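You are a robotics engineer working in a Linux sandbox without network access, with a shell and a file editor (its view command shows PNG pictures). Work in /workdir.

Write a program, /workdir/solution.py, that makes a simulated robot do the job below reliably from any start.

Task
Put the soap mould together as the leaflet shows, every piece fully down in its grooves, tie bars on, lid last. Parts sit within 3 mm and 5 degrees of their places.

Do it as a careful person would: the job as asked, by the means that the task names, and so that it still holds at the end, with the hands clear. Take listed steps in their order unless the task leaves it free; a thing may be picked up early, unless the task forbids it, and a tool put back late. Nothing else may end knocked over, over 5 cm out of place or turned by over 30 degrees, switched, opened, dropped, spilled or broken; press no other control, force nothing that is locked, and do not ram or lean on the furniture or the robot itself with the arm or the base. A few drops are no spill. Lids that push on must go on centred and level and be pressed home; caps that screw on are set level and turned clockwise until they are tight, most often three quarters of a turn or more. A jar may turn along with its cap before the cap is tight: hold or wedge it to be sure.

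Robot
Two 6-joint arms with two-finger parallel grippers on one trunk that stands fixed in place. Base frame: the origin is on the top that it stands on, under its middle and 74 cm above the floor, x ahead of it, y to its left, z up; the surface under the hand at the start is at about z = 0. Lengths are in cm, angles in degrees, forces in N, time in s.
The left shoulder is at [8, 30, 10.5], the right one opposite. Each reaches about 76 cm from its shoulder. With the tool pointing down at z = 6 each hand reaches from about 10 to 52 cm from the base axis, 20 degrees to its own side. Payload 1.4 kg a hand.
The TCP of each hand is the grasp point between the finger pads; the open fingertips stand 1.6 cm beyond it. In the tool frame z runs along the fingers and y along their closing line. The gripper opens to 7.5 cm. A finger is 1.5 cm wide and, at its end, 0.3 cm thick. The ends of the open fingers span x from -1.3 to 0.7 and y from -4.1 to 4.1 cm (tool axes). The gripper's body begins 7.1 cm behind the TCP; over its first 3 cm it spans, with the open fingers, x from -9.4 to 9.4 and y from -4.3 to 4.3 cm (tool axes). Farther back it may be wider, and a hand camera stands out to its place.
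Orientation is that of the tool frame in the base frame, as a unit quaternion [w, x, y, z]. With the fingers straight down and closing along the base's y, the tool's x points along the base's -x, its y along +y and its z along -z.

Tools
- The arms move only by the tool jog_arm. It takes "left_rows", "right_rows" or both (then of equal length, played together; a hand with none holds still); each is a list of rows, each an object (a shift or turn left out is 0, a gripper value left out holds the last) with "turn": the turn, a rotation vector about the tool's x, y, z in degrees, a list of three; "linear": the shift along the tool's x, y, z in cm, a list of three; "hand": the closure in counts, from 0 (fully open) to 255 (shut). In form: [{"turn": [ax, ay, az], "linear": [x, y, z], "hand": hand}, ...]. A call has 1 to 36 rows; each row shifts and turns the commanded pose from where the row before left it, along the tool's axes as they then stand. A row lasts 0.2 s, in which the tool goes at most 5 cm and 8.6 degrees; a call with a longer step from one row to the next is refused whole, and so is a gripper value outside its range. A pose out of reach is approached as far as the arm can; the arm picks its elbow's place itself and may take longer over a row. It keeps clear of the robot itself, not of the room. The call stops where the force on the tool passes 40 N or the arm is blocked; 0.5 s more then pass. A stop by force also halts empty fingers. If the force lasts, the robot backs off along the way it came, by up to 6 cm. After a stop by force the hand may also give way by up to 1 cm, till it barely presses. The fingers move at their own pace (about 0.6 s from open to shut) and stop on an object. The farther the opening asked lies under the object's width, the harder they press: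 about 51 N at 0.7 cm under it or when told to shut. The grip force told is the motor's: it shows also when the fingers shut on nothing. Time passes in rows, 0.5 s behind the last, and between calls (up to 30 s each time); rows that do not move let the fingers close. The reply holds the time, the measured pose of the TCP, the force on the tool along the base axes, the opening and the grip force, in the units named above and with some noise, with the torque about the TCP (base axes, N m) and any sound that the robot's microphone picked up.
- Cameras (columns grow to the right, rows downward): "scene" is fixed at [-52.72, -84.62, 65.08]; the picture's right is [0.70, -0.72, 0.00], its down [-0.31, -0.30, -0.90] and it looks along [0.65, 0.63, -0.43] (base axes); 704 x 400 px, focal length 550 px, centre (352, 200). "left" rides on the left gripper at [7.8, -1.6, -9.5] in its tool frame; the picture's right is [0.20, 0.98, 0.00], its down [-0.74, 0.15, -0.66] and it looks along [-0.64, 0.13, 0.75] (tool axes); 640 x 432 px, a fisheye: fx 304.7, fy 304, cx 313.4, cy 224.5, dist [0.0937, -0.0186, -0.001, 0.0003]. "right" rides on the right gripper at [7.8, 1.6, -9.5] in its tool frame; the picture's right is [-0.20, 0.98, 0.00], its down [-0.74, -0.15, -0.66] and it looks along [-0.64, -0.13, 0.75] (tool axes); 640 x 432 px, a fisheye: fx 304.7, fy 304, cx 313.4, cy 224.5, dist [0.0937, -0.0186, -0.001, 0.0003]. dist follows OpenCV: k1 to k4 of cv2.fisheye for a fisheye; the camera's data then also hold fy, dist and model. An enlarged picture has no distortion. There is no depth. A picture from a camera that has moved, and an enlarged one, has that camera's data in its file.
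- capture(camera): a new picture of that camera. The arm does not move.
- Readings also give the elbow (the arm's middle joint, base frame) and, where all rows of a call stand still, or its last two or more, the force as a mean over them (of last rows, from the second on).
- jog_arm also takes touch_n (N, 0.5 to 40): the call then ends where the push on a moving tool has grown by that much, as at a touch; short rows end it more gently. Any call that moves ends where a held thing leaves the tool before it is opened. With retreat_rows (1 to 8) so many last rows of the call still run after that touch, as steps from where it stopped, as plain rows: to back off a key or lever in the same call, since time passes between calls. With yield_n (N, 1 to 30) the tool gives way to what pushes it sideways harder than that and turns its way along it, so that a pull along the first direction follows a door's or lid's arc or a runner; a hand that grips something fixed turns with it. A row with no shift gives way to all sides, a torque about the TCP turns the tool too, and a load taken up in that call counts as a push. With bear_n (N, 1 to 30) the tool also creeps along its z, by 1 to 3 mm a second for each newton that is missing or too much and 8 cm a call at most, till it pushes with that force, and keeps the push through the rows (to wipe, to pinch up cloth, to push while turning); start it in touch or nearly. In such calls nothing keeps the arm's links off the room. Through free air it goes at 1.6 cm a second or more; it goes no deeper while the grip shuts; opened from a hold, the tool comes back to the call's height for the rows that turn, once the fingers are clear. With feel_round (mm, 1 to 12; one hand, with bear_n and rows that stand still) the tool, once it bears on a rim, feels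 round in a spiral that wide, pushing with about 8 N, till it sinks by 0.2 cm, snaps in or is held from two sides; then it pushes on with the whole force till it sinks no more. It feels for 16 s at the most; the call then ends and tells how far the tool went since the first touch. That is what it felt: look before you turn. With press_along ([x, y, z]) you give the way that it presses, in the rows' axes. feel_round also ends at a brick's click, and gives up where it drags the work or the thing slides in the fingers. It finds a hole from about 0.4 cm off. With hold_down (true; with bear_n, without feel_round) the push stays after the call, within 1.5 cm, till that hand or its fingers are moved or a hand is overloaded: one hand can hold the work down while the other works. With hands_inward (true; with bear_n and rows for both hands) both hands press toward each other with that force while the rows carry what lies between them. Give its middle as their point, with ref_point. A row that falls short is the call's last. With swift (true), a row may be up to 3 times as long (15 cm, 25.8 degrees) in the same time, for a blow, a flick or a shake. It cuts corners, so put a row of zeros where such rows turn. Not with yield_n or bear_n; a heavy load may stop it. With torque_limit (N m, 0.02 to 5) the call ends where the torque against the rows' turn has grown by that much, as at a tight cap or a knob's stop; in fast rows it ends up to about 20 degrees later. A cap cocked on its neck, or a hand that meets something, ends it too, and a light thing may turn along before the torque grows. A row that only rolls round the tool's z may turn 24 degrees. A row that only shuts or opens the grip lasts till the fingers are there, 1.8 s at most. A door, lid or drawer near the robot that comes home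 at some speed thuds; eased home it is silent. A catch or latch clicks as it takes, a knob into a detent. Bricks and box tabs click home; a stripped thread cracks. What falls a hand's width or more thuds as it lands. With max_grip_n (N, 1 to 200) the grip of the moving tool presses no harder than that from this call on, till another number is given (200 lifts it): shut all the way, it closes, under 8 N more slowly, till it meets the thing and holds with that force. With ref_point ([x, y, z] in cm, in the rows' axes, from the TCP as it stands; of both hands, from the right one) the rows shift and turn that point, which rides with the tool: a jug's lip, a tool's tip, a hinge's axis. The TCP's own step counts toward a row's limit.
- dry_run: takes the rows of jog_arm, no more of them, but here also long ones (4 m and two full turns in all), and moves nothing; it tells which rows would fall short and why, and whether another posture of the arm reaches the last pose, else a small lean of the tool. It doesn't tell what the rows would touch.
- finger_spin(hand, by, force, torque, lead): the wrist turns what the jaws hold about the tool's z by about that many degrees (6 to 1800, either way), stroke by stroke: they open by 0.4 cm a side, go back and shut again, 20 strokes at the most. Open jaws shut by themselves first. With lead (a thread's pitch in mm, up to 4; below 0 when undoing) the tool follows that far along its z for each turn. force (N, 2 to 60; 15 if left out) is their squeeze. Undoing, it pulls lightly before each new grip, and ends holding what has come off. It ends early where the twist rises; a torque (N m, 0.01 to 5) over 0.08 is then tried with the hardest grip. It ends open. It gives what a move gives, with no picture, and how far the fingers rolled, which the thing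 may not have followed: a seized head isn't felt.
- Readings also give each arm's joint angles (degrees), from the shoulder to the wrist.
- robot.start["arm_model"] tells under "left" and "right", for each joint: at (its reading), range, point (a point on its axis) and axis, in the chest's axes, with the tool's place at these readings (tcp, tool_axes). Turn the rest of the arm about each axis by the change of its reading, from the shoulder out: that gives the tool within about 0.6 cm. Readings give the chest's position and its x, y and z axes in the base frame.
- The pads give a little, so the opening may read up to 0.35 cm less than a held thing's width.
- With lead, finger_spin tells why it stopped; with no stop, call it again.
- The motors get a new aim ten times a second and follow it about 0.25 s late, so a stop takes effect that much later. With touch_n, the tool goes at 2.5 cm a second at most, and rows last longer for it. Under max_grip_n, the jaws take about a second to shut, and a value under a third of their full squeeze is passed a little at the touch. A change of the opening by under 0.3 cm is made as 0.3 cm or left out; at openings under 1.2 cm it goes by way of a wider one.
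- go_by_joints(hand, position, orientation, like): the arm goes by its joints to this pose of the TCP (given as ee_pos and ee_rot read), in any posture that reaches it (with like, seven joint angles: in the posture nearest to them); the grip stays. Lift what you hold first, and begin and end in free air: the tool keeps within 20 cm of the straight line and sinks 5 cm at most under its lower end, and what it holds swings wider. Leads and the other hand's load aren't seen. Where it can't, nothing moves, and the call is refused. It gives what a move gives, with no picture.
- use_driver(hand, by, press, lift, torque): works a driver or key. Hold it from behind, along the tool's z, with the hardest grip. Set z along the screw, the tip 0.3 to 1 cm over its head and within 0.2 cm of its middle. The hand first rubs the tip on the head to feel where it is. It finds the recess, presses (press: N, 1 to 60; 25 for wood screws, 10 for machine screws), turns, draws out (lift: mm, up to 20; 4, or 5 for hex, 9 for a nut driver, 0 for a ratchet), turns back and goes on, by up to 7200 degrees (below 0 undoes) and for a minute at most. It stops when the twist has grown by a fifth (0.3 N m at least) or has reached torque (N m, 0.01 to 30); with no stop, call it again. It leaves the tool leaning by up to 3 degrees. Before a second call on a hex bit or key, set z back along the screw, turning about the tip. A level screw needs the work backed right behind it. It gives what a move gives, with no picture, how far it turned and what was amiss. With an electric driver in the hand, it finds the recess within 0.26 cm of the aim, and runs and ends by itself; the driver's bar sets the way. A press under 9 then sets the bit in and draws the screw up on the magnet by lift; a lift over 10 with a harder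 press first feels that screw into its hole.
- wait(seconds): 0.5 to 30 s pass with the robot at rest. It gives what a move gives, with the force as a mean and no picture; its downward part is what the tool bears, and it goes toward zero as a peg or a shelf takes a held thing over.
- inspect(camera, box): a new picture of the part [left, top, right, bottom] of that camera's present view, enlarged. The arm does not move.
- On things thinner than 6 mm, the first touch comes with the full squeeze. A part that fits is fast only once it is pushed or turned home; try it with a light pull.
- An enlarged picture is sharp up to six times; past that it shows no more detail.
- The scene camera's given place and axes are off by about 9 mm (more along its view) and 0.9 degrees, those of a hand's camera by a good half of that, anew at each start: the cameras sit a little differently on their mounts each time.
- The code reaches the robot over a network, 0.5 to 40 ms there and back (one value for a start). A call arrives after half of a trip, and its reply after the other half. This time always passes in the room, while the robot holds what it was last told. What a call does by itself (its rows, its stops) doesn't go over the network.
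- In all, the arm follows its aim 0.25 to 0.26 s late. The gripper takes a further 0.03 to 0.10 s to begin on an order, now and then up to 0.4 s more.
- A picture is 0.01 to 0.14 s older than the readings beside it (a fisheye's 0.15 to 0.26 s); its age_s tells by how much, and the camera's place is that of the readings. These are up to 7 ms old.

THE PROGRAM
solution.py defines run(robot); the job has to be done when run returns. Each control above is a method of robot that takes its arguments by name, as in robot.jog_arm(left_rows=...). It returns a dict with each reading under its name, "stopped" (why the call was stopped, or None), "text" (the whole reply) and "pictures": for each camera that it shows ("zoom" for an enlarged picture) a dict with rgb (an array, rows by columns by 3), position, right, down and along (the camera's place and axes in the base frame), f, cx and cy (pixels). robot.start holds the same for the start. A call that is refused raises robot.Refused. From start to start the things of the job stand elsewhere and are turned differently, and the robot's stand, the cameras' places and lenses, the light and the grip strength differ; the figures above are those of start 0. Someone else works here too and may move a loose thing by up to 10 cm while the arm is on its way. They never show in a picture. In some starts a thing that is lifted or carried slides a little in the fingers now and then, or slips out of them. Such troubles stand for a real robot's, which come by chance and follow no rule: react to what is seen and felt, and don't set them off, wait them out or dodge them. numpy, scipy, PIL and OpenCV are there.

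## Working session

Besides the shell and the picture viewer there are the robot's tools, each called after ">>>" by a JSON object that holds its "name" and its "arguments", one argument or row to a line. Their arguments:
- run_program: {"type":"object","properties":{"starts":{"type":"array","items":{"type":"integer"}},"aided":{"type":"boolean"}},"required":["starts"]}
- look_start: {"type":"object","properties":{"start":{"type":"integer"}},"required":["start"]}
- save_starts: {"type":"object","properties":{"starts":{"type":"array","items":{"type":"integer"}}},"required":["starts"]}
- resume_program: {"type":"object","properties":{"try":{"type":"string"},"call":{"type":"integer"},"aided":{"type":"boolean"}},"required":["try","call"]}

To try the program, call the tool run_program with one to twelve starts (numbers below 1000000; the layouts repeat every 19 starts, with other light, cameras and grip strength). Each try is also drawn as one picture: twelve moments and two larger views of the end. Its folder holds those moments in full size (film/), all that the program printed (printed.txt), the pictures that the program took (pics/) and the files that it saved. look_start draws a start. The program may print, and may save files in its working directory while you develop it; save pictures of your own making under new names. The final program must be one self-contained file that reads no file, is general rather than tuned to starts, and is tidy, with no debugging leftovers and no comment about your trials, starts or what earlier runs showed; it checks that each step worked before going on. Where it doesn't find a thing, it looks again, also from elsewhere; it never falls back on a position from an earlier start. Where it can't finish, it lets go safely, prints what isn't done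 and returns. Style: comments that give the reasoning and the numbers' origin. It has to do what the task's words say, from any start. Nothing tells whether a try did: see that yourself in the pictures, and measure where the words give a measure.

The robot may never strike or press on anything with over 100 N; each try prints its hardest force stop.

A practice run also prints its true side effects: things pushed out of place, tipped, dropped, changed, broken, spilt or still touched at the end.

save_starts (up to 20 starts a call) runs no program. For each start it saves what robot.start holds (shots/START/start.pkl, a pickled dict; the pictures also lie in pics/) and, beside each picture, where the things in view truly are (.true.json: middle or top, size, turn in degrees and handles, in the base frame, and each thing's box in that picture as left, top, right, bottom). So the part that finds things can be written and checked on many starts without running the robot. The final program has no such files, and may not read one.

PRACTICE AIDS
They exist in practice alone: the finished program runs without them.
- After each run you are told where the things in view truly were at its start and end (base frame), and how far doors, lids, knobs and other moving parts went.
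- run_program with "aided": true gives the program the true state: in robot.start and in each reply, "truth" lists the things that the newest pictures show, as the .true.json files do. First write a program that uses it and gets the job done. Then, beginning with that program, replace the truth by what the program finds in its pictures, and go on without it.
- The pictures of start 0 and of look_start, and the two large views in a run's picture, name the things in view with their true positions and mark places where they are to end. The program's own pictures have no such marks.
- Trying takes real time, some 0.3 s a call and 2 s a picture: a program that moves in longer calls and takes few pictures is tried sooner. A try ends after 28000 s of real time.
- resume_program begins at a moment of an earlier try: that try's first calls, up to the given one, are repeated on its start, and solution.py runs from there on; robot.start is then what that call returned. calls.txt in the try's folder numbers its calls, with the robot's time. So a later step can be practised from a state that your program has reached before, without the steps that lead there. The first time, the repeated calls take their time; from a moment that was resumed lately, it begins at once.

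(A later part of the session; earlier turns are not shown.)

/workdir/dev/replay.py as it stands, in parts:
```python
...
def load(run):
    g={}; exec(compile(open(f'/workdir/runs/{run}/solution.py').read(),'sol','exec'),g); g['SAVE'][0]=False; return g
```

```bash
cd /workdir && cat src/i_take.py
```

```text
# ---------------------------------------------------------------- taking and letting go

MEETING = np.array([33.0, 0.0, 25.0])  # 40 cm from both arms' feet, and half a gripper's width over the pins
TIP = 1.6  # from the tool's centre to the fingers' ends


class Handling(Scene):
    """Gets parts into the fingers, however they lie. A grasp is the tool's pose in a part's axes."""

    def approach(self, hand, thing, grasp, opening):
        """Brings the open fingers round a thing in stages. False if it is no longer where it was."""
        def errors(height, tool):
            return to_twist(inv(shift(z=height) @ thing.pose @ grasp) @ tool) / spread(0.35, 0.15, 0.3, 1.2, 1.5, 1.2)
        self.fly(hand, self.raised(hand, shift(z=8) @ thing.pose @ grasp), opening)
        for height, pace in ((8, 2), (3.8, 2), (0, 1)):
            goal = shift(z=height) @ thing.pose @ grasp
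            self.go(hand, goal, pace=pace)
            note('  reached',height,tw(inv(goal)@hand.pose),'%.2f'%(hand.pose[2, 3]-goal[2, 3]))
            if hand.pose[2, 3] > goal[2, 3] + 2 or hand.force[2] > FRICTION:  # far out, friction explains 1.5 cm
                return False
            hand.trim()
            if thing.parent is None:
                thing.loosen(spread(0.15, 0.15, 0.03, 0.3, 0.3, 0.7))
            fit = hand.look()
            if thing not in fit.traced or height and not fit.confirms(thing):
                return False
            # The fingers have to be in line before they pass the thing's top.
            if height < 8 and not hand.steer(lambda tool: errors(height, tool) / (2 if height else 1), 3):
                return False
        return hand.pose[2, 3] < goal[2, 3] + 1

    def width(self, part, grasp):
        return KNOB_WIDTH if part is self.lid else part.shape.size[np.abs(grasp[:3, 1]).argmax()]

    def close(self, hand, width, force=200):
        """Shuts the fingers, and tells whether they hold something this wide; the pads give by 1 mm."""
        hand.grip(0, max_grip_n=force)
        return abs(hand.opening - width + 0.1) < min(0.3, width / 2)

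    def withdraw(self, hand, spare, away=6 * UP):
        """Opens the fingers by so much, and draws them away."""
        hand.held = None
        hand.relax()
        hand.grip(min(hand.opening + spare, FULL_OPENING))
        self.go(hand, pose(p=away) @ hand.pose)

    def pinch(self, hand, part, grasp, spare):
        """Tries to close the fingers on a part. Without a grasp, it is moved to where there may be one."""
        if grasp is None:
            return self.nudge(hand, part)
        width = self.width(part, grasp)
        return self.approach(hand, part, grasp, width + spare) and self.close(hand, width)

    def hold(self, hand, part):
        """Takes note that the fingers have a part. The pads square it up; along them it stays where it was."""
        local = inv(hand.pose) @ part.pose
        if part is not self.lid:
            across = max([*local[:3, :3].T, *-local[:3, :3].T], key=lambda axis: axis[1])
            local = pose(rot(np.cross(across, (0, 1, 0)))) @ local
        local[1, 3] -= apply(local, part.shape.middle)[1]
        if part in self.dividers + self.ends and local[2, 2] > 0:  # a plate has no top or bottom
            local = local @ shift(z=part.shape.size[2]) @ turn(x=180)
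        sure = part.parent in (self.stand, self.rack, self.base) or part in self.ties
        part.put(hand, local, np.zeros(6))
        part.loosen(spread(0.15, 0.08, 0.15, 0.7, 1.0, 0.7) if sure else self.play_in_hand(part) / 2)
        hand.held, hand.width, hand.gripped = part, hand.opening, local
        self.handled.add(part)

    def take(self, hand, part, seize):
        """Lifts a part, once seize() has closed the fingers on it. Till then it is sought again and again."""
        for attempt in range(8):
            if part.known and (part.parent or self.measure(hand, part)) and seize():
                break
            if hand.squeeze > 5:
                self.withdraw(hand, 1.5)
            self.find_again(hand, part.parent if part.parent in (self.stand, self.rack) and not attempt else part)
        else:
            raise Trouble(f'the {part.name} could not be gripped')
        # What stands in a slot is drawn straight out of it.
        stood, holder = part.pose, part.parent
        self.hold(hand, part)
        self.go(hand, shift(z=6.5 if holder is self.base else 2.5) @ (stood @ inv(part.local) if holder else hand.pose), pace=0.8)
        self.rise(hand)
        self.inspect(hand)

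    def inspect(self, hand):
        picture = hand.capture()
        self.look_in_hand(hand, hand, picture)
        hand.look(picture=picture)

    def release(self, hand, spare, away=6 * UP):
        """Lets go of the held part where it is."""
        hand.held.put(None, hand.held.pose, spread(0.3, 0.3, 0.3, 2, 2, 2))
        self.withdraw(hand, spare, away)

    def put_back(self, hand, lies=(STILL, HALF_TURN)):
        """Sets the held part down at its home, in the one of these turns that the hand reaches best."""
        part = hand.held
        board, home = self.homes[part]
        places = [board.pose @ home @ shift(*-apply(lie, part.shape.middle)[:2], -apply(lie, part.shape.corners)[:, 2].min()) @ lie
                  for lie in lies]
        place = min(places, key=lambda place: hand.solve(place @ inv(part.local), margin=5)[1])
        self.fly(hand, shift(z=3) @ place @ inv(part.local))
        self.inspect(hand)
        self.go(hand, *[shift(z=z) @ place @ inv(part.local) for z in (2.5, -0.3)], pace=0.5)
        self.release(hand, 1.2, -6 * hand.pose[:3, 2])

    def delivers(self, hand, grasp, places, margin=2.0):
        """Whether the hand can lower a part that it holds so into one of these places."""
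        return any(hand.reaches(place @ grasp, shift(z=4) @ place @ grasp, margin=margin) for place in places)

    def best_grasp(self, hand, part, grasps, spare, places=()):
        """The first of these grasps with room for the hand, that reaches the part and one of its places, or None."""
        def fits(grasp, room):
            tools = [shift(z=z) @ part.pose @ grasp for z in (0, 2, 8)]
            opening = spare and min(self.width(part, grasp) + spare, FULL_OPENING)
            return (all(hand.room(tool, opening, [part]) > room for tool in tools)
                    and hand.reaches(*tools, shift(z=SKY + 2 - tools[0][2, 3]) @ tools[0])
                    and (not places or self.delivers(hand, grasp, places, 5.0))
                    and hand.clear(tools[0]))
        return next((grasp for room in (0.25, 0.05) for grasp in grasps if fits(grasp, room)), None)

    def top(self, part):
        """The middle of the face of a lying part that is uppermost, in the part's axes."""
        lie = max((turn(x=angle) for angle in (0, 90, 180, 270)), key=lambda lie: (part.pose @ lie)[2, 2])
        return shift(*part.shape.middle) @ lie @ shift(z=np.abs(lie[:3, 2]) @ part.shape.size / 2)

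    def nudge(self, hand, part):
        """Draws a part 3 cm by its top with the shut fingers: away from what is in the way, and to easier reach."""
        top = part.pose @ self.top(part)
        outline = apply(part.pose, part.shape.points[::10]) + 0.3 * UP
        ways = np.array([turn(z=heading(top) + angle)[:3, 0] for angle in range(0, 360, 30)])
        runs = np.cumprod([[self.world.room(outline + length * way, [part]) > -0.2 for length in np.arange(0.5, 5.1, 0.5)]
                           for way in ways], axis=1).sum(1) / 2
        out = (top[:3, 3] - hand.points[0]) * (1, 1, 0)
        wish = runs @ ways / len(ways) + (32 * unit(out) - out) / 15
        way = ways[np.argmax(ways @ wish + runs)]
        # The fingers' lowest corner comes down behind the middle, so that the part doesn't tip.
        touches = [inv(part.pose) @ pose(p=top[:3, 3] - 0.4 * way + 0.6 * UP) @ turn(z=np.arctan2(out[1], out[0]) / DEG + angle)
                   @ aimed(lean) @ shift(-0.7, 0, -TIP) for lean in (20, 5, 35) for angle in (0, 45, -45, 90, -90)]
        touch = self.best_grasp(hand, part, touches, 0)
        if touch is None:
            raise Trouble(f'the {part.name} lies where the hand cannot take it')
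        if self.approach(hand, part, touch, 0):
            pressed = shift(z=-0.5) @ part.pose @ touch
            self.go(hand, pressed, pace=0.3)
            self.go(hand, pose(p=4.5 * way) @ pressed, pace=0.3, bear_n=2)  # the soft arm lags by a third of that
            hand.relax()
            self.rise(hand)
            part.put(None, pose(p=2.5 * way) @ part.pose, np.zeros(6))

    # ---- thin parts that have fallen over

    def take_thin(self, hand, part, grasp, spare):
        """Gets a side or a plate into the hand with this grasp, or with its twin from the other end."""
        def standing():
            return min((grasp, HALF_TURN @ grasp), key=lambda grasp: hand.strain(upright(part.pose) @ grasp))

        def seize():
            lean = np.arcsin(abs(part.pose[2, 1])) / DEG
            if lean < 12:
                return self.pinch(hand, part, standing(), spare)
            return self.erect(hand, part, standing()) if lean < 52 else self.pinch_edges(hand, part)
        self.take(hand, part, seize)
        if by_edges(part):
            self.turn_in_hand(hand, part, grasp)

    def erect(self, hand, part, grasp):
        """One finger goes down behind the top of a leaning part, and draws it upright over its foot."""
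        thick, height = part.shape.size[1:]
        foot, under = shift(z=part.pose[2, 3]) @ upright(part.pose), -np.sign(part.pose[2, 1])
        edge = apply(inv(foot) @ part.pose, (0, under * thick / 2, height))
        hook = shift(0, edge[1] - under * 0.9, edge[2] + 0.5 - apply(grasp, (0.7, 0, TIP))[2]) @ grasp
        hook = inv(part.pose) @ foot @ hook
        if not self.approach(hand, part, hook, thick + 2.2):
            return False
        foot, behind = shift(z=part.pose[2, 3]) @ upright(part.pose), shift(z=-1.4) @ part.pose @ hook
        over = foot @ shift(z=-0.5) @ grasp  # half a centimetre deeper, as the part may drop into its slot
        self.go(hand, behind, blend(behind, shift(z=behind[2, 3] - over[2, 3]) @ over, 0.7), pace=0.4)
        self.go(hand, over, pace=0.3, opening=thick + 0.8)
        part.put(None, foot, np.zeros(6))
        return self.close(hand, thick)

    def pinch_edges(self, hand, part):
        """Takes a lying part by its long edges, with the fingers' very ends on what it lies on."""
        top = self.top(part)
        grasps = [top @ flip @ shift(along, 0, 0.4 - part.shape.size[1]) @ aimed(lean) @ shift(z=-TIP)
                  for lean in (0, 10, -10, 20, -20) for along in (-2.5, -3.9, 0, 2.5, 3.9) for flip in (STILL, HALF_TURN)]
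        grasp, width = self.best_grasp(hand, part, grasps, 1.4), part.shape.size[2]
        if grasp is None:
            return self.nudge(hand, part)
        if not self.approach(hand, part, grasp, min(width + 1.4, FULL_OPENING)):
            return False
        self.go(hand, part.pose @ pose(p=-0.9 * top[:3, 2]) @ grasp, pace=0.3)
        return self.close(hand, width, 15 if part in self.dividers else 200)  # a divider is not to buckle

    def turn_in_hand(self, hand, part, grasp):
        """The other hand holds a part by one end, while this one changes from its edges to its faces."""
        helper = self.other(hand)
        end = min((STILL, HALF_TURN), key=lambda end: (inv(part.local @ end) @ shift(z=-9))[0, 3])
        by_end = end @ shift(*part.shape.middle) @ shift(part.shape.size[0] / 2 - 0.8) @ HALF_TURN @ aimed(90)
        self.pass_over(hand, helper, [by_end, by_end @ HALF_TURN])
        # The fingers keep 15 mm from the helper's; a plate may be taken either way up.
        end = turn(z=180 * (inv(part.local)[0, 3] < 0))
        ways_up = [STILL, shift(z=part.shape.size[2]) @ turn(x=180)][:1 if part in self.sides else 2]
        self.pass_over(helper, hand, [way @ end @ shift(-0.7) @ grasp for way in ways_up])

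    def pass_over(self, giver, taker, grasps):
        """Passes the held part to the other hand, in the turn and with the grasp that strain both arms least."""
        part, given = giver.held, inv(giver.held.local)
        options = []
        for grasp, yaw, roll, pitch in product(grasps, range(0, 360, 30), range(0, 360, 30), (-25, 0, 25)):
            turned = turn(z=yaw) @ turn(y=pitch) @ turn(x=roll)
            place = pose(p=MEETING - apply(turned, (given + grasp)[:3, 3] / 2)) @ turned
            corners, tools = apply(place, part.shape.corners), [(giver, place @ given), (taker, place @ grasp)]
            if (corners[:, 0].max() < LEAFLET_X and corners[:, 2].min() > SKY + 2
                    and all(tool[:3, 2] @ unit(MEETING - hand.points[0] - 30 * UP) > 0.3 for hand, tool in tools)):
                tools.append((taker, place @ grasp @ shift(z=-9)))
                options.append((sum(hand.strain(tool) for hand, tool in tools), place, grasp))
        _, place, grasp = min(options, key=lambda option: option[0])
        self.fly(giver, place @ given)
        self.inspect(giver)
        self.fly(taker, part.pose @ grasp @ shift(z=-9), 4.5)
        for back in (4, 0):
            taker.trim()
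            taker.look()
            self.go(taker, part.pose @ grasp @ shift(z=-back), pace=1)
        if not self.close(taker, part.shape.size[1]):
            self.withdraw(taker, 3, -9 * taker.pose[:3, 2])
            raise Trouble(f'the {part.name} could not be passed from hand to hand')
        self.hold(taker, part)
        self.withdraw(giver, 3, -8 * giver.pose[:3, 2])
        self.park(giver)
        self.inspect(taker)
```

```bash
cd /workdir && cat src/j_job.py src/z_run.py; cat dev/harness.py dev/tools.py dev/x9.py dev/mk.sh
```

```text
# ---------------------------------------------------------------- the job

# Here the sides point away from the left shoulder and the cross pieces away from the right one.
# Lowering a part then moves only joints that don't shift it across its groove.
BEST_PLACE = shift(27, 6) @ turn(z=-32)
POLE_RADIUS = 5.0  # the foot of the robot's trunk
SIDE_GRASP = shift(z=5.8) @ aimed(18)


def plate_grasp(plate):
    """Leaning well, so that the camera sees both lower corners and the wrist reaches over the mould."""
    return shift(z=plate.shape.body[1, 2] - 1.6) @ aimed(33)


class Job(Handling):
    # ---- the base

    def base_room(self, place):
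        """The least distance of the base in this place from other things, the trunk and the arms' feet."""
        outline = self.base.shape.points[::25] * [1, 1, 0]
        points = apply(place, np.vstack([outline + z * UP for z in (0.7, 2.0)]))
        feet = [(np.zeros(2), POLE_RADIUS), (self.left.points[0, :2], 9.0), (self.right.points[0, :2], 9.0)]
        return min(self.world.room(points, self.base.family()), LEAFLET_X + 4 - points[:, 0].max(),
                   *[np.linalg.norm(points[:, :2] - middle, axis=1).min() - radius for middle, radius in feet])

    def workable(self, place):
        plates = [place @ shift(x, 0, z) @ turn(z=90) @ turn(y=slant) @ plate_grasp(self.ends[0])
                  for x in (-PIN_X, PIN_X) for z, slant in ((BASE_SIZE[2], 0), (MOULD_TOP + 2, 10), (SKY, 0))]
        sides = [place @ shift(0, y, z) @ turn(y=4) @ SIDE_GRASP for y in (-GROOVE_Y, GROOVE_Y) for z in (0, SKY + 1)]
        return self.right.reaches(*plates) and self.left.reaches(*sides)

    def choose_place(self):
        """The place nearest to the best one that the base can be slid to."""
        def cost(place):
            distance, angle = gap(place, BEST_PLACE)
            return distance + angle / 3
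        now = upright(self.base.pose)
        if cost(now) < 4 and self.workable(now):
            return now
        places = [shift(x, y) @ BEST_PLACE @ turn(z=angle) for x in np.arange(-6, 7, 1.5) for y in np.arange(-9, 7, 1.5)
                  for angle in range(-24, 45, 4)]
        least = min(self.base_room(now), 2.0) - 0.3
        for place in sorted(places, key=cost):
            if (self.base_room(place) > 2.5 and all(self.base_room(blend(now, place, k / 8)) > least for k in range(1, 8))
                    and self.workable(place)):
                return place
        return now

    def bring_base(self):
        """Slides the base, held by a rim, to where both arms work well on it."""
        base = self.base
        for _ in range(3):
            if abs(wrap(heading(base.pose) - heading(BEST_PLACE))) > 90:  # both its ends are alike
                base.put(None, base.pose @ HALF_TURN, spread(0.3, 0.3, 0.02, 0.1, 0.1, 1))
            goal = self.choose_place()
            if gap(base.pose, goal)[0] < 1.5 and gap(base.pose, goal)[1] < 4:
                break
            rim = (GROOVE_Y + (SIDE_SIZE[1] + PLAY) / 2 + BASE_SIZE[1] / 2) / 2
            ways = [(hand, shift(0, y, 3.2) @ flip @ aimed(0)) for hand in (self.left, self.right)
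                    for y in (-rim, rim) for flip in (STILL, HALF_TURN)]

            def strain(way):
                solved = [way[0].solve(blend(base.pose, goal, share) @ way[1], margin=5) for share in (0, 0.5, 1)]
                return sum(1000 * miss for _, miss in solved) + max(abs(joints[5]) for joints, _ in solved)
            hand, grasp = min(ways, key=strain)
            if self.approach(hand, base, grasp, 3.2):
                self.drag(hand, goal)
            else:
                self.find_again(hand, base)
            self.park(hand)
        if not self.workable(upright(base.pose)):
            raise Trouble('the base could not be brought within reach of both arms')

    def drag(self, hand, goal):
        """Friction holds the soft arm back by centimetres, so its command is led by what it lags."""
        base, lead = self.base, np.zeros(6)
        hand.grip(0)
        grasp = inv(base.pose) @ hand.pose
        for step in range(40 * (hand.opening > 1)):
            distance, angle = gap(base.pose, goal)
            if distance < 1 and angle < 2.5:
                break
            wanted = hand.solve(blend(base.pose, goal, 1 / max(distance / 1.5, angle / 4, 1)) @ grasp, hand.joints)[0]
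            stopped = hand.send([hand.chain(joints + lead)[0] for joints in ((hand.joints + wanted) / 2, wanted)], rest=0)
            lead = 0.95 * (lead + 0.7 * (wanted - hand.joints))
            base.put(None, upright(hand.pose @ inv(grasp)), spread(0.5, 0.5, 0.03, 0.3, 0.3, 3))
            if stopped or hand.opening < 1:
                break
            if step % 3 == 2:
                hand.look()
                grasp = upright(inv(base.pose) @ hand.pose @ inv(grasp)) @ grasp
        hand.relax()
        hand.grip(3.2)
        self.go(hand, shift(z=8) @ hand.pose)
        base.loosen(spread(0.5, 0.5, 0, 0, 0, 3))
        if not hand.look().confirms(base):
            self.find_again(hand, base)

    # ---- the pieces

    def across(self, x, z):
        """The seat of a cross piece: between the tops of the two sides as they now stand."""
        near, far = sorted((apply(side.pose, (x * np.sign(side.local[0, 0]), 0, SIDE_SIZE[2])) for side in self.sides),
                           key=lambda point: apply(inv(self.base.pose), point)[1])
        return shift(*(near + far)[:2] / 2, z) @ turn(z=np.arctan2(*(far - near)[1::-1]) / DEG)

    def sits(self, hand, part, place):
        """Whether a part that was let go has its place on the base. One picture may mistake a height
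        for a distance, so where it says no, the hand looks from two more places."""
        left, here = inv(self.base.pose) @ part.pose, hand.pose
        for aside in (0, 5, -5):
            if aside:
                self.fly(hand, self.raised(hand, here @ shift(y=aside)))
            part.put(self.base, place, spread(0.15, 0.1, 0.05, 1, 0.3, 0.7))
            fit = self.look_at_mould(hand)
            self.reconsider(self.watcher or hand, fit.pictures[0], part, [left, shift(z=1) @ place], spread(0.3, 0.15, 0.5, 1.5, 3, 1))
            distance, angle = gap(place, part.local)
            if fit.confirms(part) and distance < 0.4 and angle < 3.5 and standoff(part, inv(place) @ part.local) < 0.25:
                return True
        return False

    def fit(self, hand, part, take, spare, seat, half, enter):
        """Takes a part, puts it in and makes sure that it sits right, or else does it again."""
        for attempt in range(5):
            try:
                if not hand.held:
                    take()
                seating = Seating(self, hand, seat, half, attempt)
                if not enter(seating):
                    raise Jam(f'the {part.name} would not go in')
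                # A part that sticks is let go all the same: pulling it would bring the mould up with it.
                seating.down()
            except Jam as jam:
                print('Trying again:', jam)
                self.rise(hand)
                continue
            except Slip as slip:
                print('Trying again:', slip)
                self.park(self.other(hand))
                self.find_again(hand, part)
                continue
            place = inv(self.base.pose) @ seat() @ seating.flip
            self.release(hand, spare)
            if self.sits(hand, part, place):
                return
            print(f'Trying again: the {part.name} does not sit right')
        raise Trouble(f'the {part.name} could not be put in')

    def fit_side(self, side):
        # Its slots have to face the middle, so the way that they face now decides its groove.
        y = GROOVE_Y * np.sign(side.pose[0, 0])
        self.fit(self.left, side, partial(self.take_thin, self.left, side, SIDE_GRASP, 2.2), 2.2,
                 lambda: self.base.pose @ shift(0, y, GROOVE_FLOOR), SIDE_SIZE[0] / 2, seat_side)

    def fit_plate(self, plate, x):
        self.fit(self.right, plate, partial(self.take_thin, self.right, plate, plate_grasp(plate), 1.8), 1.8,
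                 partial(self.across, x, BASE_SIZE[2]), END_SIZE[0] / 2, seat_plate)

    def tie_grasp(self, tie, x):
        """A grasp for a bar as it lies, or None. Far out the wrist has to roll towards the arm.
        Near its own foot it can't lean ahead, and then may not reach over the mould."""
        top = self.top(tie)

        def grasps(alongs, leans):
            return [top @ flip @ shift(along, 0, -0.6) @ turn(x=roll) @ shift(z=z) @ aimed(lean)
                    for roll in (0, 8, -8, 16, -16) for along in alongs for z in (1.2, 1.6)
                    for lean in leans for flip in (STILL, HALF_TURN)]
        grasp = self.best_grasp(self.right, tie, grasps((0, -1.5, 1.5, -3, 3), (20, 14, 28)), 1.6, self.tie_places(x))
        if grasp is None:
            grasp = self.best_grasp(self.right, tie, grasps((0, 2.5, -2.5, 4.5, -4.5), (10, 0, -8)), 1.6)
        return grasp

    def tie_places(self, x):
        return [self.across(x, MOULD_TOP) @ flip for flip in (STILL, HALF_TURN)]

    def take_tie(self, tie, x):
        """A bar that comes up on edge, or in a grasp that won't do, is laid on the rack and taken again."""
        hand = self.right
        for _ in range(3):
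            self.take(hand, tie, lambda: self.pinch(hand, tie, self.tie_grasp(tie, x), 1.6))
            if not by_edges(tie) and self.delivers(hand, inv(tie.local), self.tie_places(x)):
                return
            # Let go 50 degrees over, a bar on edge is well past the 34 at which it balances.
            lie = pose(nearest_rotation(np.rint(inv(upright(tie.pose)) @ tie.pose)[:3, :3]))
            rolls = (50, -50) if by_edges(tie) else (0,)
            self.put_back(hand, [flip @ turn(x=roll) @ lie for roll in rolls for flip in (STILL, HALF_TURN)])
            self.rise(hand)
            self.find_again(hand, tie)
        raise Trouble('the tie bar could not be taken flat')

    def fit_tie(self, x):
        self.seek(self.right, self.ties, [[self.outlook(self.right, -12)]])
        # One bar may lie in the way of the fingers for the other.
        tie = min((tie for tie in self.ties if tie.parent is not self.base),
                  key=lambda tie: not tie.known or self.tie_grasp(tie, x) is None)
        self.fit(self.right, tie, partial(self.take_tie, tie, x), 2.0, partial(self.across, x, MOULD_TOP), GROOVE_Y, seat_tie)

    def fit_lid(self):
        # Held crosswise, the lid leaves the camera a view of both tie bars. The fingertips go down to 3 mm over it.
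        grasps = [flip @ turn(z=angle) @ shift(z=3.45) @ aimed(lean) for lean in (15, 25)
                  for angle in (-70, -50, -30, -10, 10, 30, 50, 70) for flip in (STILL, HALF_TURN)]

        def seat():
            return self.base.pose @ shift(z=MOULD_TOP - PLUG_SIZE[2])

        def seize():
            grasp = self.best_grasp(self.left, self.lid, grasps, 3.0, [seat(), seat() @ HALF_TURN])
            if grasp is None:
                raise Trouble('the lid lies where the hand cannot take it')
            return self.pinch(self.left, self.lid, grasp, 3.0)
        self.fit(self.left, self.lid, partial(self.take, self.left, self.lid, seize), 3.0, seat, LID_SIZE[0] / 2, seat_lid)

    def steps(self):
        """The leaflet's steps in their order, each with its name."""
        slots = [-END_X, END_X, *SLOT_PITCH * np.arange(-2, 3)]
        return [('finding the parts', self.survey), ('placing the base', self.bring_base),
                *[('side', partial(self.fit_side, side)) for side in self.sides],
                ('clearing the left hand', partial(self.park, self.left)),
                *[(plate.name, partial(self.fit_plate, plate, x)) for plate, x in zip(self.ends + self.dividers, slots)],
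                *[('tie bar', partial(self.fit_tie, x)) for x in (-PIN_X, PIN_X)],
                ('clearing the right hand', partial(self.park, self.right)),
                ('lid', self.fit_lid),
                *[(f'clearing the {hand.side} hand', partial(self.park, hand)) for hand in (self.left, self.right)]]

    def let_go(self, hand):
        """Puts down what the hand holds, and takes it out of the way."""
        hand.relax()
        if hand.held:
            self.put_back(hand)
        hand.grip(min(hand.opening + 1, FULL_OPENING))
        self.park(hand)


def run(robot):
    job = Job(robot)
    steps = job.steps()
    for k, (name, step) in enumerate(steps):
        try:
            step()
        except (Trouble, robot.Refused) as trouble:
            print(f'Stopped, because {trouble}. Not done:', ', '.join(name for name, _ in steps[k:]))
            break
    else:
        print('The soap mould is put together.')
        return
    for hand in (job.left, job.right):
        try:
            job.let_go(hand)
        except (Trouble, robot.Refused) as trouble:
            print(f'The {hand.side} hand could not be cleared, because {trouble}.')

# ======== dev harness
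import pickle,time,traceback
LOG=[]; SAVE=[True]; NOTE=[]; ROB=[None]
def note(*a): NOTE.append(' '.join(str(x) for x in a))
class Rec:
    def __init__(s,robot): s.r=robot; s.start=robot.start; s.Refused=robot.Refused; LOG.append(('start',{},robot.start)); s.truth=robot.start.get('truth'); s.n=0
    def __getattr__(s,n):
        def f(**k):
            if s.n>=CAP[0]: raise Cap()
            r=getattr(s.r,n)(**k); s.n+=1
            if 'truth' in r and n=='capture': s.truth=r['truth']
            if r.get('stopped'): print('STOPPED',s.n,r['stopped']); note('STOPPED',s.n,r['text'])
            LOG.append((n,k,{a:b for a,b in r.items() if a!='pictures'}|({'pictures':{c:{a:b for a,b in p.items() if a!='rgb'} for c,p in r['pictures'].items()}} if 'pictures' in r else {}))); return r
        return f
def wrapm(cls,name):
    def d(g):
        old=getattr(cls,name); setattr(cls,name,lambda self,*a,**k: g(old,self,*a,**k))
    return d
@wrapm(Hand,'look')
def _(old,self,*a,**k):
    before=self.camera.pose; fit=old(self,*a,**k); n=self.robot.n
    drop=[t.name for t in self.world.known() if t not in fit.traced and t.paint!='grip']
    note('     look',n,self.side,'%.2f %d'%fit.support(),'inn',tw(inv(before)@self.camera.pose),'chi %.1f'%np.linalg.norm(fit.step),drop or '')
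    if SAVE[0]:
        ims=[overlay(fit,0,1.48)[:639]]+[cv2.resize(overlay(fit,i,1),(639,639)) for i in range(1,len(fit.edges))]
        cv2.imwrite('o%03d.jpg'%n,np.hstack(ims),[1,80])
    return fit
def show(s,tag):
    T=s.now(); h=s.hand
    note(' ',h.robot.n,tag,'far',s.at(s.far)-s.far,'near',s.at(s.near)-s.near,'roll %.1f'%np.degrees(T[2,1]),'F',h.force,'tilt',np.array([np.degrees(t.local[2,1]) for t in s.job.sides]).round(1))
@wrapm(Seating,'look')
def _(old,s,*a,**k):
    if s.seen is s.hand.command: return
    p=s.at(s.far)[1],s.at(s.near)[1]; old(s,*a,**k); show(s,'look (%.2f %.2f)'%p); NOTE[-1]+=' '+truth_note(s.job,s.part)
@wrapm(Seating,'move')
def _(old,s,*a,**k): old(s,*a,**k); show(s,'move')
PECK=[]
@wrapm(Seating,'sinks')
def _(old,s,*a,**k):
    b=s.now(); r=old(s,*a,**k); PECK.append('+' if r else '-'); note('  trial',r,'depth %.2f'%(a[1]-s.at(a[0])[2])); return r
@wrapm(Hand,'hop')
def _(old,h,j,moved=JOINT_SETS[-1]):
    b=h.joints.copy(); r=old(h,j,moved); note('       hop',h.robot.n,moved,((j-b)/DEG).round(2),'miss',((h.joints-j)/DEG).round(2)); return r
@wrapm(Job,'look_in_hand')
def _(old,s,hand,*a,**k):
    b=hand.held.local; r=old(s,hand,*a,**k); d=tw(inv(b)@hand.held.local).round(3)
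    if np.abs(d).max()>0: note('     inhand',d,'w',hand.opening)
    if np.abs(d[:3]).max()>.35 or np.abs(d[3:]).max()>3: print('SLID',hand.robot.n,hand.held.name,d)
    return r
SNAP={}; JOB=[None]
@wrapm(Job,'__init__')
def _(old,s,*a,**k): old(s,*a,**k); JOB[0]=s
@wrapm(Hand,'capture')
def _(old,h,*a,**k):
    p=old(h,*a,**k); SNAP[h.robot.n]=snapshot(JOB[0]); return p
def truth_note(job,part):
    tr=ROB[0].truth
    if not tr: return ''
    for o in tr:
        if o['name']=='soap mould base': TB[0]=o
    nm={'side':'grooved side','lid':'mould lid'}.get(part.name,part.name); c=apply(part.pose,(part.shape.bounds[0]+part.shape.bounds[1])/2)
    os_=[o for o in tr if o['name']==nm]
    if not os_ or not TB[0]: return ''
    o=min(os_,key=lambda o:np.linalg.norm(o['centre']-c)); B=truth_pose(TB[0])
    if abs(wrap(heading(B)-heading(job.base.pose)))>90: B=B@turn(z=180)
    return 'ERR %s tilt %s/%.0f'%(apply(inv(job.base.pose),c)-apply(inv(B),o['centre']),o['tilt'],np.degrees(np.arccos(min(1,part.pose[2,2]))))
TB=[None]
@wrapm(Hand,'grip')
def _(old,h,*a,**k): old(h,*a,**k); note('  grip',h.robot.n,a,h.opening,h.squeeze)
@wrapm(Job,'approach')
def _(old,s,hand,thing,grasp,*a,**k):
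    r=old(s,hand,thing,grasp,*a,**k); note('  approach',hand.robot.n,thing.name,r,tw(inv(thing.pose@grasp)@hand.pose),'grasp',grasp[:3,3],round(heading(grasp))); return r
@wrapm(Job,'find_again')
def _(old,s,hand,thing,*a,**k): print('FIND',hand.robot.n,thing.name); note('FIND',hand.robot.n,thing.name); return old(s,hand,thing,*a,**k)
for _n in('nudge','put_back','erect','pinch_edges','pass_over'):
    def _w(old,s,hand,*a,_n=_n,**k): print(_n.upper(),hand.robot.n); note('FIND',hand.robot.n,_n); return old(s,hand,*a,**k)
    wrapm(Job,_n)(_w)
@wrapm(Job,'measure')
def _(old,s,hand,part):
    b=part.pose; r=old(s,hand,part); note('  measure',hand.robot.n,part.name,r,tw(inv(b)@part.pose),part.pose[:3,3],round(heading(part.pose)),part.pose[2,:3]); return r
@wrapm(Job,'sits')
def _(old,s,hand,part,place):
    r=old(s,hand,part,place); note('  sits',hand.robot.n,r,tw(inv(place)@part.local),truth_note(s,part)); return r
_disc=discover
def discover(hand,picture,thing,*a,**k):
    r=_disc(hand,picture,thing,*a,**k); note('  discover',hand.robot.n,thing.name,r,*((thing.pose[:3,3],round(heading(thing.pose)),thing.pose[2,:3]) if r else ())); return r
_steps=Job.steps; SUM=[]
def steps(job): return list(steps2(job))
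def steps2(job):
    for name,step in _steps(job):
        def f(name=name,step=step):
            note('=====',name,ROB[0].n); PECK.clear(); n=ROB[0].n
            try: return step()
            except Trouble: note(traceback.format_exc()); raise
            finally:
                if PECK: SUM.append('%s%s'%(name[0],''.join(PECK)+str(ROB[0].n-n)))
                if name=='placing the base': SUM.append('B(%.0f,%.0f,%.0f)'%(*job.base.pose[:2,3],heading(job.base.pose)))
                note('  placed',[(t.name[0],*tw(inv(t.rest)@t.local).round(2).tolist()) for t in job.base.family()[1:]][-1:])
        yield name,f
Job.steps=steps
_run=run
CAP=[1500]
class Cap(BaseException): pass
def run(robot):
    ROB[0]=Rec(robot)
    try: _run(ROB[0])
    except (Exception,Cap): print(ROB[0].n,''.join(traceback.format_exc().splitlines(True)[-4:])); note(traceback.format_exc())
    finally: print(' '.join(SUM)); pickle.dump(LOG,open('log.pkl','wb')); pickle.dump(SNAP,open('snaps.pkl','wb')); open('note.txt','w').write('\n'.join(NOTE))
np.set_printoptions(precision=2,suppress=True,linewidth=200)
def overlay(fit,i=0,scale=2):
    e=fit.edges[i]; miss,w=fit.found[i]
    im=cv2.resize(np.ascontiguousarray(e.picture.rgb[...,::-1]),None,fx=scale,fy=scale,interpolation=cv2.INTER_CUBIC)
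    px=e.picture.project(e.in_camera(*fit.poses(e.picture))[0])
    for p,m,ww in zip(px,miss,w):
        c=(0,255,0) if ww>0.12 else (0,0,255)
        cv2.circle(im,tuple(np.round(((p+.5)*scale-.5)*16).astype(int).tolist()),16+(scale>1.5)*4,c,-1,cv2.LINE_AA,4)
    return im
def truth_pose(o):
    n=o['name']; yaw=o['yaw']+(90 if n in('divider','end board','tie bar') or 'board' in n else 0)
    return shift(o['centre'][0],o['centre'][1],o['foot_top_z'][0])@turn(z=yaw)
def tw(T):
    t=to_twist(T); t[3:]/=DEG; return t
SHAPES={'soap mould base':base_shape(),'grooved side':side_shape(),'mould lid':lid_shape(),'end board':plain(END_SIZE,'beech'),'divider':plain(DIVIDER_SIZE,'white',bevel=.06),'tie bar':plain(TIE_SIZE,'red',bevel=.08),'soap mould dividers board':rack_shape(),'soap mould sides board':stand_shape()}
def snapshot(job):
    w=job.world; nodes=[None,job.left,job.right,job.left.camera,job.right.camera]+w.things
    ix=lambda t:[i for i,n in enumerate(nodes) if n is t][0]
    return dict(state=w.state.copy(),cover=w.cover.copy(),things=[(ix(t.parent),t.rest) for t in nodes[3:]],
      hands=[dict({k:np.copy(getattr(h,k)) for k in('reading','command','joints','motors','load','lead','trail','force')},opening=h.opening,gripped=h.gripped,width=h.width,held=ix(h.held)) for h in nodes[1:3]])
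def restore(job,S):
    w=job.world; nodes=[None,job.left,job.right,job.left.camera,job.right.camera]+w.things
    w.state=S['state'].copy(); w.cover=S['cover'].copy()
    for t,(p,r) in zip(nodes[3:],S['things']): t.parent,t.rest=nodes[p],r
    for h,d in zip(nodes[1:3],S['hands']):
        for k,v in d.items(): setattr(h,k,nodes[v] if k=='held' else np.copy(v) if isinstance(v,np.ndarray) else v)
def DEBUG(l): pass

# ======== experiment: parts are dropped on their first lift
CAP[0]=3000
DROPPED=set(); RNG=[None]; WHICH=[None]
def want(job,part):
    if RNG[0] is None:
        seed=int(ROB[0].start['right_ee_pos'][2]*100+ROB[0].start['left_ee_pos'][2]*1000); RNG[0]=np.random.default_rng(seed)
        WHICH[0]=PLANNED(job,RNG[0])
    return part in WHICH[0] and part not in DROPPED
def PLANNED(job,rng):
    P=job.ends+job.dividers
    return [job.sides[rng.integers(2)],*[P[k] for k in rng.choice(7,3,replace=False)],job.ties[rng.integers(2)],job.lid]
INTAKE=[False]
@wrapm(Job,'take')
def _(old,s,*a,**k):
    INTAKE[0]=True
    try: return old(s,*a,**k)
    finally: INTAKE[0]=False
@wrapm(Job,'rise')
def _(old,s,hand):
    part=hand.held
    if not(INTAKE[0] and part and want(s,part)): return old(s,hand)
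    DROPPED.add(part); robot=hand.robot; b=part.pose
    path=hand.course([s.raised(hand,hand.pose)],2.0); k=min(RNG[0].integers(1,4),len(path)-1); rows=[]
    for q in path[:k+3]:
        c=hand.chain(q+hand.lead*FIRST_JOINT)[0]@hand.trail; rows.append(row(hand.command,c)); hand.command=c
    rows[k]['hand']=int(255*(1-(hand.opening+.4)/7.5))
    hand.read(robot.jog_arm(**{hand.side+'_rows':rows+[{}]})); hand.command=hand.reading
    hand.grip(0); hand.capture()
    nm={'side':'grooved side','lid':'mould lid'}.get(part.name,part.name)
    os_=[o for o in robot.truth if o['name']==nm]
    o=[(o['centre'],o['yaw'],o['tilt']) for o in os_ if min(o['tilt'],180-o['tilt'])>3 or len(os_)==1]
    print('DROP',robot.n,part.name,k,o); note('FIND',robot.n,'drop')
    s.check(hand,None)
#!/bin/bash
cd /workdir; cat src/[a-z]_*.py dev/tools.py dev/harness.py "$@" > solution.py; python3 -m py_compile solution.py && wc -l solution.py
```

```bash
cd /workdir && ls | head -50; cat dev/notes.py dev/tr.py dev/tm.py dev/td.py dev/lib.py dev/ed.py; ls -d */028* 028* 2>/dev/null
```

```text
__pycache__
dev
mont.py
old
pics
runs
shots
solution.py
src
start0
import sys,re,pickle,numpy as np
run=sys.argv[1]; lo,hi=int(sys.argv[2]),int(sys.argv[3]); pat=sys.argv[4] if len(sys.argv)>4 else r'look \(|move|trial|====|grip|inhand|approach|FIND|STOP'
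L=pickle.load(open(f'/workdir/runs/{run}/log.pkl','rb')); base={}; b=None
for i,(n,a,r) in enumerate(L):
    for o in r.get('truth',[]) if n=='capture' else []:
        if o['name']=='soap mould base': b=(*o['centre'][:2],o['yaw'])
    base[i]=b
n=0
for line in open(f'/workdir/runs/{run}/note.txt'):
    m=re.match(r'\s*(?:look|grip|approach|FIND|=====[a-z ]*|discover)?\s*(\d+) ',line.rstrip()+' ')
    if m and 'trial' not in line: n=int(m.group(1))
    if lo<=n<=hi and re.search(pat,line):
        s=re.sub(r'\s+',' ',line.strip()).replace('[ ','[').replace(' ]',']').replace('0.','.') if False else re.sub(r'(?<![\d])0\.','.',re.sub(r'\s+',' ',line.strip()).replace('[ ','[').replace(' ]',']'))
        print(s+(' B%s'%(base[n],) if 'look (' in line and base.get(n) else ''))
# truth of named things over captures
import sys,pickle,numpy as np
run,lo,hi,name=sys.argv[1],int(sys.argv[2]),int(sys.argv[3]),sys.argv[4]
L=pickle.load(open(f'/workdir/runs/{run}/log.pkl','rb')); last=None
for i,(n,a,r) in enumerate(L):
    if lo<=i<=hi and n=='capture':
        t=[(o['centre'],o['yaw'],o['tilt']) for o in r.get('truth',[]) if o['name']==name and (len(sys.argv)<6 or min(o['tilt'],180-o['tilt'])>2)]
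        if t!=last and t: print(i,t); last=t
# offline multi-view discover: run part n1 n2 ..
from lib import *
import lib
def dbg(l):
    ims=[]
    for r,k in enumerate(np.argsort(l['merits'])[::-1][:6]):
        fit=l['attempt'](*l['starts'][k][:2]); t=l['thing']; f,lw=fit.hits([t])
        print('   ',k,'%.1f'%l['merits'][k],f.sum(),len(f),(f&~lw).sum(),apply(t.pose,t.shape.middle),t.pose[2,:3],'unrest %.2f chi2 %.1f'%(unrest(t),fit.step@fit.step))
        if r<2: ims+=[overlay(fit,i,1) for i in range(len(fit.pictures))]
        fit.undo()
    montage(ims,len(ims)//2)
if os.environ.get('V'): lib.DEBUG=dbg
def trial(run,what,ns,guess=True,R=None):
    R,job,S,at=R or opened(run)
    name,k=(what.split(':')+['0'])[:2]; part=getattr(job,name); part=part[int(k)] if isinstance(part,list) else part
    pics=[]; places=[]
    hand,_=at(ns[0]); guesses=[]
    anchor=job.rack if hand is job.right else job.stand
    if part in job.thin:
        board,home=job.homes[part]; part.put(None,upright(board.pose@home),np.zeros(6)); job.handled.add(part); guesses=[inv(board.pose)@g for g in job.falls(part)]
    if part not in job.thin and part.known and guess: guesses=[inv(anchor.pose)@part.pose]
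    for n in ns:
        hand,pic=at(n); part.forget(); hand.look(picture=pic); pics.append(pic); places.append(inv(anchor.pose)@hand.camera.pose)
    for p,q in zip(pics,places): p.offset=inv(places[-1])@q
    t0=time.time(); ok=discover(hand,pics,part,*job.ways_to_lie(part),[anchor.pose@g for g in guesses])
    nm={'side':'grooved side','lid':'mould lid'}.get(part.name,part.name); tr=[o for n in ns for o in R.L[n][2]['truth'] if o['name']==nm]
    A=truth_pose(dict(name='x',**{k:v for k,v in [o for o in R.start['truth'] if ('dividers b' if anchor is job.rack else 'sides b') in o['name']][0].items() if k!='name'}))
    A=min((A@turn(z=a) for a in (0,90,180,270)),key=lambda A:gap(A,anchor.pose)[1])
    if not ok: print(run,what,ns,'NONE'); return
    c=apply(A@inv(anchor.pose)@part.pose,part.shape.bounds.mean(0)); o=min(tr,key=lambda o:np.linalg.norm(o['centre']-c))
    print(run,what,ns,'at',c,'err',c-o['centre'],'tilt %.0f/%d'%(np.degrees(np.arccos(min(1,part.pose[2,2]))),o['tilt']),'unrest %.2f'%unrest(part),'%.0fs'%(time.time()-t0),flush=True)
if __name__=='__main__':
    trial(sys.argv[1],sys.argv[2],[int(n) for n in sys.argv[3:]])
from lib import *
run=sys.argv[1]; R,job,S,at=opened(run); what=sys.argv[2]
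for n in map(int,sys.argv[3:]):
    n=min(S,key=lambda k:abs(k-n)); h,pic=at(n)
    T=job.ties if what=='tie' else [getattr(job,what)]
    for t in T: t.forget()
    h.look(picture=pic); tr=[o for o in R.L[n][2]['truth'] if what in o['name'] or what=='rack' and 'dividers b' in o['name'] or what=='stand' and 'sides b' in o['name']]
    for t in T:
        t0=time.time(); ok=discover(h,pic,t,*job.ways_to_lie(t))
        if ok:
            c=apply(t.pose,t.shape.bounds.mean(0)); o=min(tr,key=lambda o:np.linalg.norm(o['centre']-c))
            print(run,n,'found',c,'err',c-o['centre']-(job.rack.pose[:3,3]+1.5*UP-[x for x in R.start['truth'] if 'dividers b' in x['name']][0]['centre'] if what=='tie' else 0),'tilt %.0f/%d'%(np.degrees(np.arccos(min(1,t.pose[2,2]))),o['tilt']),'%.0fs'%(time.time()-t0))
        else: print(run,n,'none',len(tr)); break
import glob,pickle,sys,os,json,time
for f in sorted(glob.glob('/workdir/src/[a-y]_*.py')): exec(compile(open(f).read(),f,'exec'))
exec(open('/workdir/dev/tools.py').read())
def montage(ims,cols,out='/workdir/pics/m.png'):
    h=max(i.shape[0] for i in ims); w=max(i.shape[1] for i in ims); L=[]
    for i in ims:
        c=np.zeros((h,w,3),np.uint8); c[:i.shape[0],:i.shape[1]]=i; L.append(c)
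    while len(L)%cols: L.append(np.zeros((h,w,3),np.uint8))
    cv2.imwrite(out,np.vstack([np.hstack(L[r:r+cols]) for r in range(0,len(L),cols)]))
class Fake:
    def __init__(s,start): s.start=start
sys.path.insert(0,'/workdir/dev')
from replay import Replay
def opened(run):
    R=Replay(run); job=Job(Fake(R.start)); S=pickle.load(open(R.dir+'/snaps.pkl','rb'))
    def at(n):
        restore(job,S[n]); side=R.L[n][1]['camera']; return getattr(job,side),Picture(R.reply(n)['pictures'][side])
    return R,job,S,at
def scatter(panels,cols,w=420,h=320,out='/workdir/pics/m.png'):
    ims=[]
    for title,x,y,c,lim in panels:
        im=np.full((h,w,3),255,np.uint8); x=np.asarray(x,float); y=np.asarray(y,float)
        x0,x1,y0,y1=lim if lim else (x.min(),x.max()+1e-9,y.min(),y.max()+1e-9)
        X=lambda v:int((v-x0)/(x1-x0)*(w-40)+35); Y=lambda v:int(h-20-(v-y0)/(y1-y0)*(h-40))
        for v in np.linspace(x0,x1,5): cv2.line(im,(X(v),20),(X(v),h-20),(215,215,215)); cv2.putText(im,'%.3g'%v,(X(v)-12,h-6),0,.35,(0,0,0))
        for v in np.linspace(y0,y1,5): cv2.line(im,(35,Y(v)),(w,Y(v)),(215,215,215)); cv2.putText(im,'%.3g'%v,(0,Y(v)+3),0,.35,(0,0,0))
        C=[(200,0,0),(0,0,220),(0,150,0),(150,150,150),(200,0,200),(0,160,200)]
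        for a,b,k in zip(x,y,c if c is not None else [0]*len(x)):
            if np.isfinite(a+b): cv2.circle(im,(X(np.clip(a,x0,x1)),Y(np.clip(b,y0,y1))),1,C[int(k)%6],-1)
        cv2.putText(im,title,(40,14),0,.45,(0,0,0)); ims.append(im)
    montage(ims,cols,out)
def sub(f,a,b,cnt=1):
    s=open(f).read(); assert a in s,(f,a); open(f,'w').write(s.replace(a,b,cnt))
def between(f,a,b,new):
    s=open(f).read(); i=s.index(a); j=s.index(b,i) if b else len(s); open(f,'w').write(s[:i]+new+s[j:])
runs/028_start1
runs/028_start3
runs/028_start4
runs/028_start6
```

```bash
cd /workdir && cat runs/028_start3/printed.txt; grep -n "nudge" runs/028_start3/note.txt | head; python3 - <<'E'
import pickle,numpy as np
L=pickle.load(open('runs/028_start3/log.pkl','rb'))
for i,(n,k,r) in enumerate(L):
    if 'bear_n' in k:
        for j in range(i-2,i+3):
            n,k,r=L[j]
            print(j,n,{a:(len(b) if isinstance(b,list) else b) for a,b in k.items()},r.get('right_ee_pos'),r.get('right_wrist_force'),r.get('clock'), r['text'][:200].replace('\n',' ') if j==i else '')
        print()
E
```

```text
DROP 26 side 1 []
Trying again: the side slipped out
FIND 27 side
DROP 164 end board 3 []
Trying again: the end board slipped out
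FIND 165 end board
FIND 172 end board
FIND 179 end board
SLID 199 end board [ 0.56 -0.01 -0.04  0.3  -0.53 -0.13]
DROP 241 divider 2 [([23.9, -20.5, 3.2], 173.0, 90)]
Trying again: the divider slipped out
FIND 242 divider
PINCH_EDGES 249
FIND 262 divider
FIND 267 divider
PINCH_EDGES 274
FIND 287 divider
PINCH_EDGES 295
FIND 308 divider
PINCH_EDGES 316
NUDGE 316
FIND 323 divider
PINCH_EDGES 330
NUDGE 330
FIND 334 divider
PINCH_EDGES 341
NUDGE 341
FIND 345 divider
PINCH_EDGES 352
NUDGE 352
FIND 365 divider
Stopped, because the divider could not be gripped. Not done: divider, divider, divider, divider, divider, tie bar, tie bar, clearing the right hand, lid, clearing the left hand, clearing the right hand
B(26,6,-32) s+61 s+30 e++47 e++77
305:FIND 316 nudge
317:FIND 330 nudge
328:FIND 341 nudge
339:FIND 352 nudge
361 jog_arm {'right_rows': 2} [23.8, -20.56, 5.59] [0.8, 0.7, 0.9] 558.5 
362 jog_arm {'right_rows': 3} [23.84, -20.69, 5.14] [0.2, 1.2, 3.4] 559.7 
363 jog_arm {'right_rows': 16, 'bear_n': 2} [24.82, -19.88, 5.28] [-5.3, -4.1, 3.8] 563.5 clock: 563.5 left_ee_pos: [20.58, 35.76, 19.61] left_ee_rot: [0.109, -0.164, 0.98, 0.015] left_wrist_force: [0.1, 0.3, -0.5] left_torque: [-0.01, 0.02, 0.01] left_width: 7.46 left_finger_force: 0.0 le
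364 jog_arm {'right_rows': 2} [24.27, -20.16, 5.62] [-0.1, -0.3, 0.1] 564.4 
365 jog_arm {'right_rows': 5} [24.04, -20.62, 13.45] [-1.1, -0.3, -1.4] 565.9 
```

```bash
cd /workdir && sed -n 300,350p runs/028_start3/note.txt | cut -c1-200; python3 dev/tr.py 028_start3 240 370 divider t
```

```text
  discover 309 divider True [ 27.29 -20.96   3.07] 90 [-0.01 -1.   -0.  ]
     look 313 right 0.73 1220 inn [-0.03  0.08 -0.01 -0.   -0.15  0.5 ] chi 4.6 
     look 316 right 0.81 948 inn [ 0.03 -0.04  0.15 -0.3   0.21  0.1 ] chi 4.3 
  measure 316 divider True [-0.11 -0.1  -0.02  0.06 -0.15 -0.32] [ 27.31 -21.07   3.17] 90 [-0.01 -1.   -0.  ]
FIND 316 pinch_edges
FIND 316 nudge
  reached 8 [ 0.02  0.06 -0.05 -0.3   0.3  -0.01] 0.04
     look 320 right 0.80 697 inn [-0.06  0.04  0.04 -0.12  0.04  0.05] chi 2.3 ['divider']
  approach 320 divider False [-2.77 -0.   -7.58 -0.34  0.17 -0.02] grasp [-0.17 -2.52  2.97] 140
  grip 322 (1.5,) 1.49 0.0
FIND 323 divider
     look 324 right 0.84 847 inn [ 0.02  0.   -0.03  0.01  0.05 -0.08] chi 1.9 
  discover 324 divider True [ 27.37 -21.1    3.08] 90 [-0.01 -1.   -0.01]
     look 327 right 0.73 1226 inn [ 0.04  0.01 -0.03  0.12  0.13 -0.2 ] chi 3.2 
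     look 330 right 0.78 950 inn [ 0.04 -0.09  0.13 -0.34  0.11  0.01] chi 5.6 
  measure 330 divider True [ 0.05 -0.09  0.07  0.49 -0.02 -0.13] [ 27.3  -21.05   3.18] 90 [-0.01 -1.   -0.  ]
FIND 330 pinch_edges
FIND 330 nudge
  reached 8 [-0.01  0.07  0.04 -0.46  0.15 -0.28] -0.03
     look 334 right 0.80 701 inn [-0.03  0.08 -0.01  0.    0.06  0.07] chi 2.0 ['divider']
  approach 334 divider False [-2.79  0.05 -7.54 -0.54  0.13 -0.28] grasp [-0.17 -2.52  2.97] 140
FIND 334 divider
     look 335 right 0.72 790 inn [-0.    0.    0.01  0.02  0.01 -0.01] chi 1.8 
  discover 335 divider True [ 27.02 -21.08   3.37] 90 [ 0.01 -1.    0.02]
     look 338 right 0.71 1216 inn [ 0.03 -0.06 -0.06 -0.03  0.02 -0.03] chi 2.7 
     look 341 right 0.79 941 inn [ 0.04 -0.06  0.15 -0.16  0.1  -0.05] chi 3.9 
  measure 341 divider True [ 0.03  0.2  -0.26 -0.43 -0.45  0.8 ] [ 27.28 -21.05   3.16] 90 [-0.   -1.    0.01]
FIND 341 pinch_edges
FIND 341 nudge
  reached 8 [ 0.02  0.18  0.07 -0.73  0.2  -0.21] -0.07
     look 345 right 0.79 711 inn [-0.01  0.05 -0.03 -0.1  -0.08  0.06] chi 1.7 ['divider']
  approach 345 divider False [-2.74  0.15 -7.52 -0.69  0.1  -0.12] grasp [-0.16 -2.51  3.  ] 139
FIND 345 divider
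     look 346 right 0.82 535 inn [-0.   -0.   -0.    0.01  0.02 -0.  ] chi 1.6 ['rack']
  discover 346 divider True [ 21.6  -20.97   3.38] 89 [-0.04  1.    0.02]
     look 349 right 0.73 1233 inn [ 0.02  0.02 -0.02  0.09 -0.04  0.07] chi 2.3 
     look 352 right 0.79 924 inn [ 0.02 -0.04  0.12 -0.14  0.09  0.01] chi 3.8 
  measure 352 divider True [-0.06 -0.27  0.21  0.5   0.82  1.95] [ 21.8  -21.04   3.12] 90 [-0.01  1.    0.01]
FIND 352 pinch_edges
FIND 352 nudge
  reached 8 [ 0.02  0.14 -0.05 -0.33  0.08 -0.28] 0.04
     look 356 right 0.81 738 inn [-0.01  0.01 -0.01 -0.07  0.19 -0.04] chi 1.9 
  reached 3.8 [-0.08  0.13 -0.2  -0.05 -0.22 -0.24] 0.21
     look 358 right 0.75 720 inn [-0.02  0.01  0.   -0.06 -0.06  0.21] chi 3.0 
  reached 0 [ 0.   -0.26  0.04  0.32 -0.12  0.17] -0.04
     look 360 right 0.65 589 inn [ 0.   -0.01 -0.   -0.02 -0.01 -0.05] chi 1.2 
       hop 361 [1 0 0 0 0 0] [0.65 0.   0.   0.   0.   0.  ] miss [ 0.35  0.01  0.01 -0.09  0.03  0.21]
  approach 361 divider True [-0.02  0.11  0.07  0.38  0.08 -0.75] grasp [-0.16  2.52  2.5 ] -141
FIND 365 divider
     look 366 right 0.75 827 inn [-0.07  0.11  0.05  0.13  0.06 -0.05] chi 2.7 
  discover 366 divider True [ 27.47 -20.83   3.2 ] 90 [-0.02 -1.    0.01]
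241 [([23.9, -20.5, 3.2], 173.0, 90)]
263 [([23.9, -20.5, 3.2], -97.0, 90)]
288 [([24.0, -20.5, 3.2], 173.0, 90)]
309 [([27.1, -21.1, 4.2], 1.0, 3), ([23.9, -20.5, 3.2], -97.0, 90)]
366 [([27.2, -21.1, 4.1], 1.0, 6), ([24.1, -20.3, 3.2], -81.0, 90)]
```

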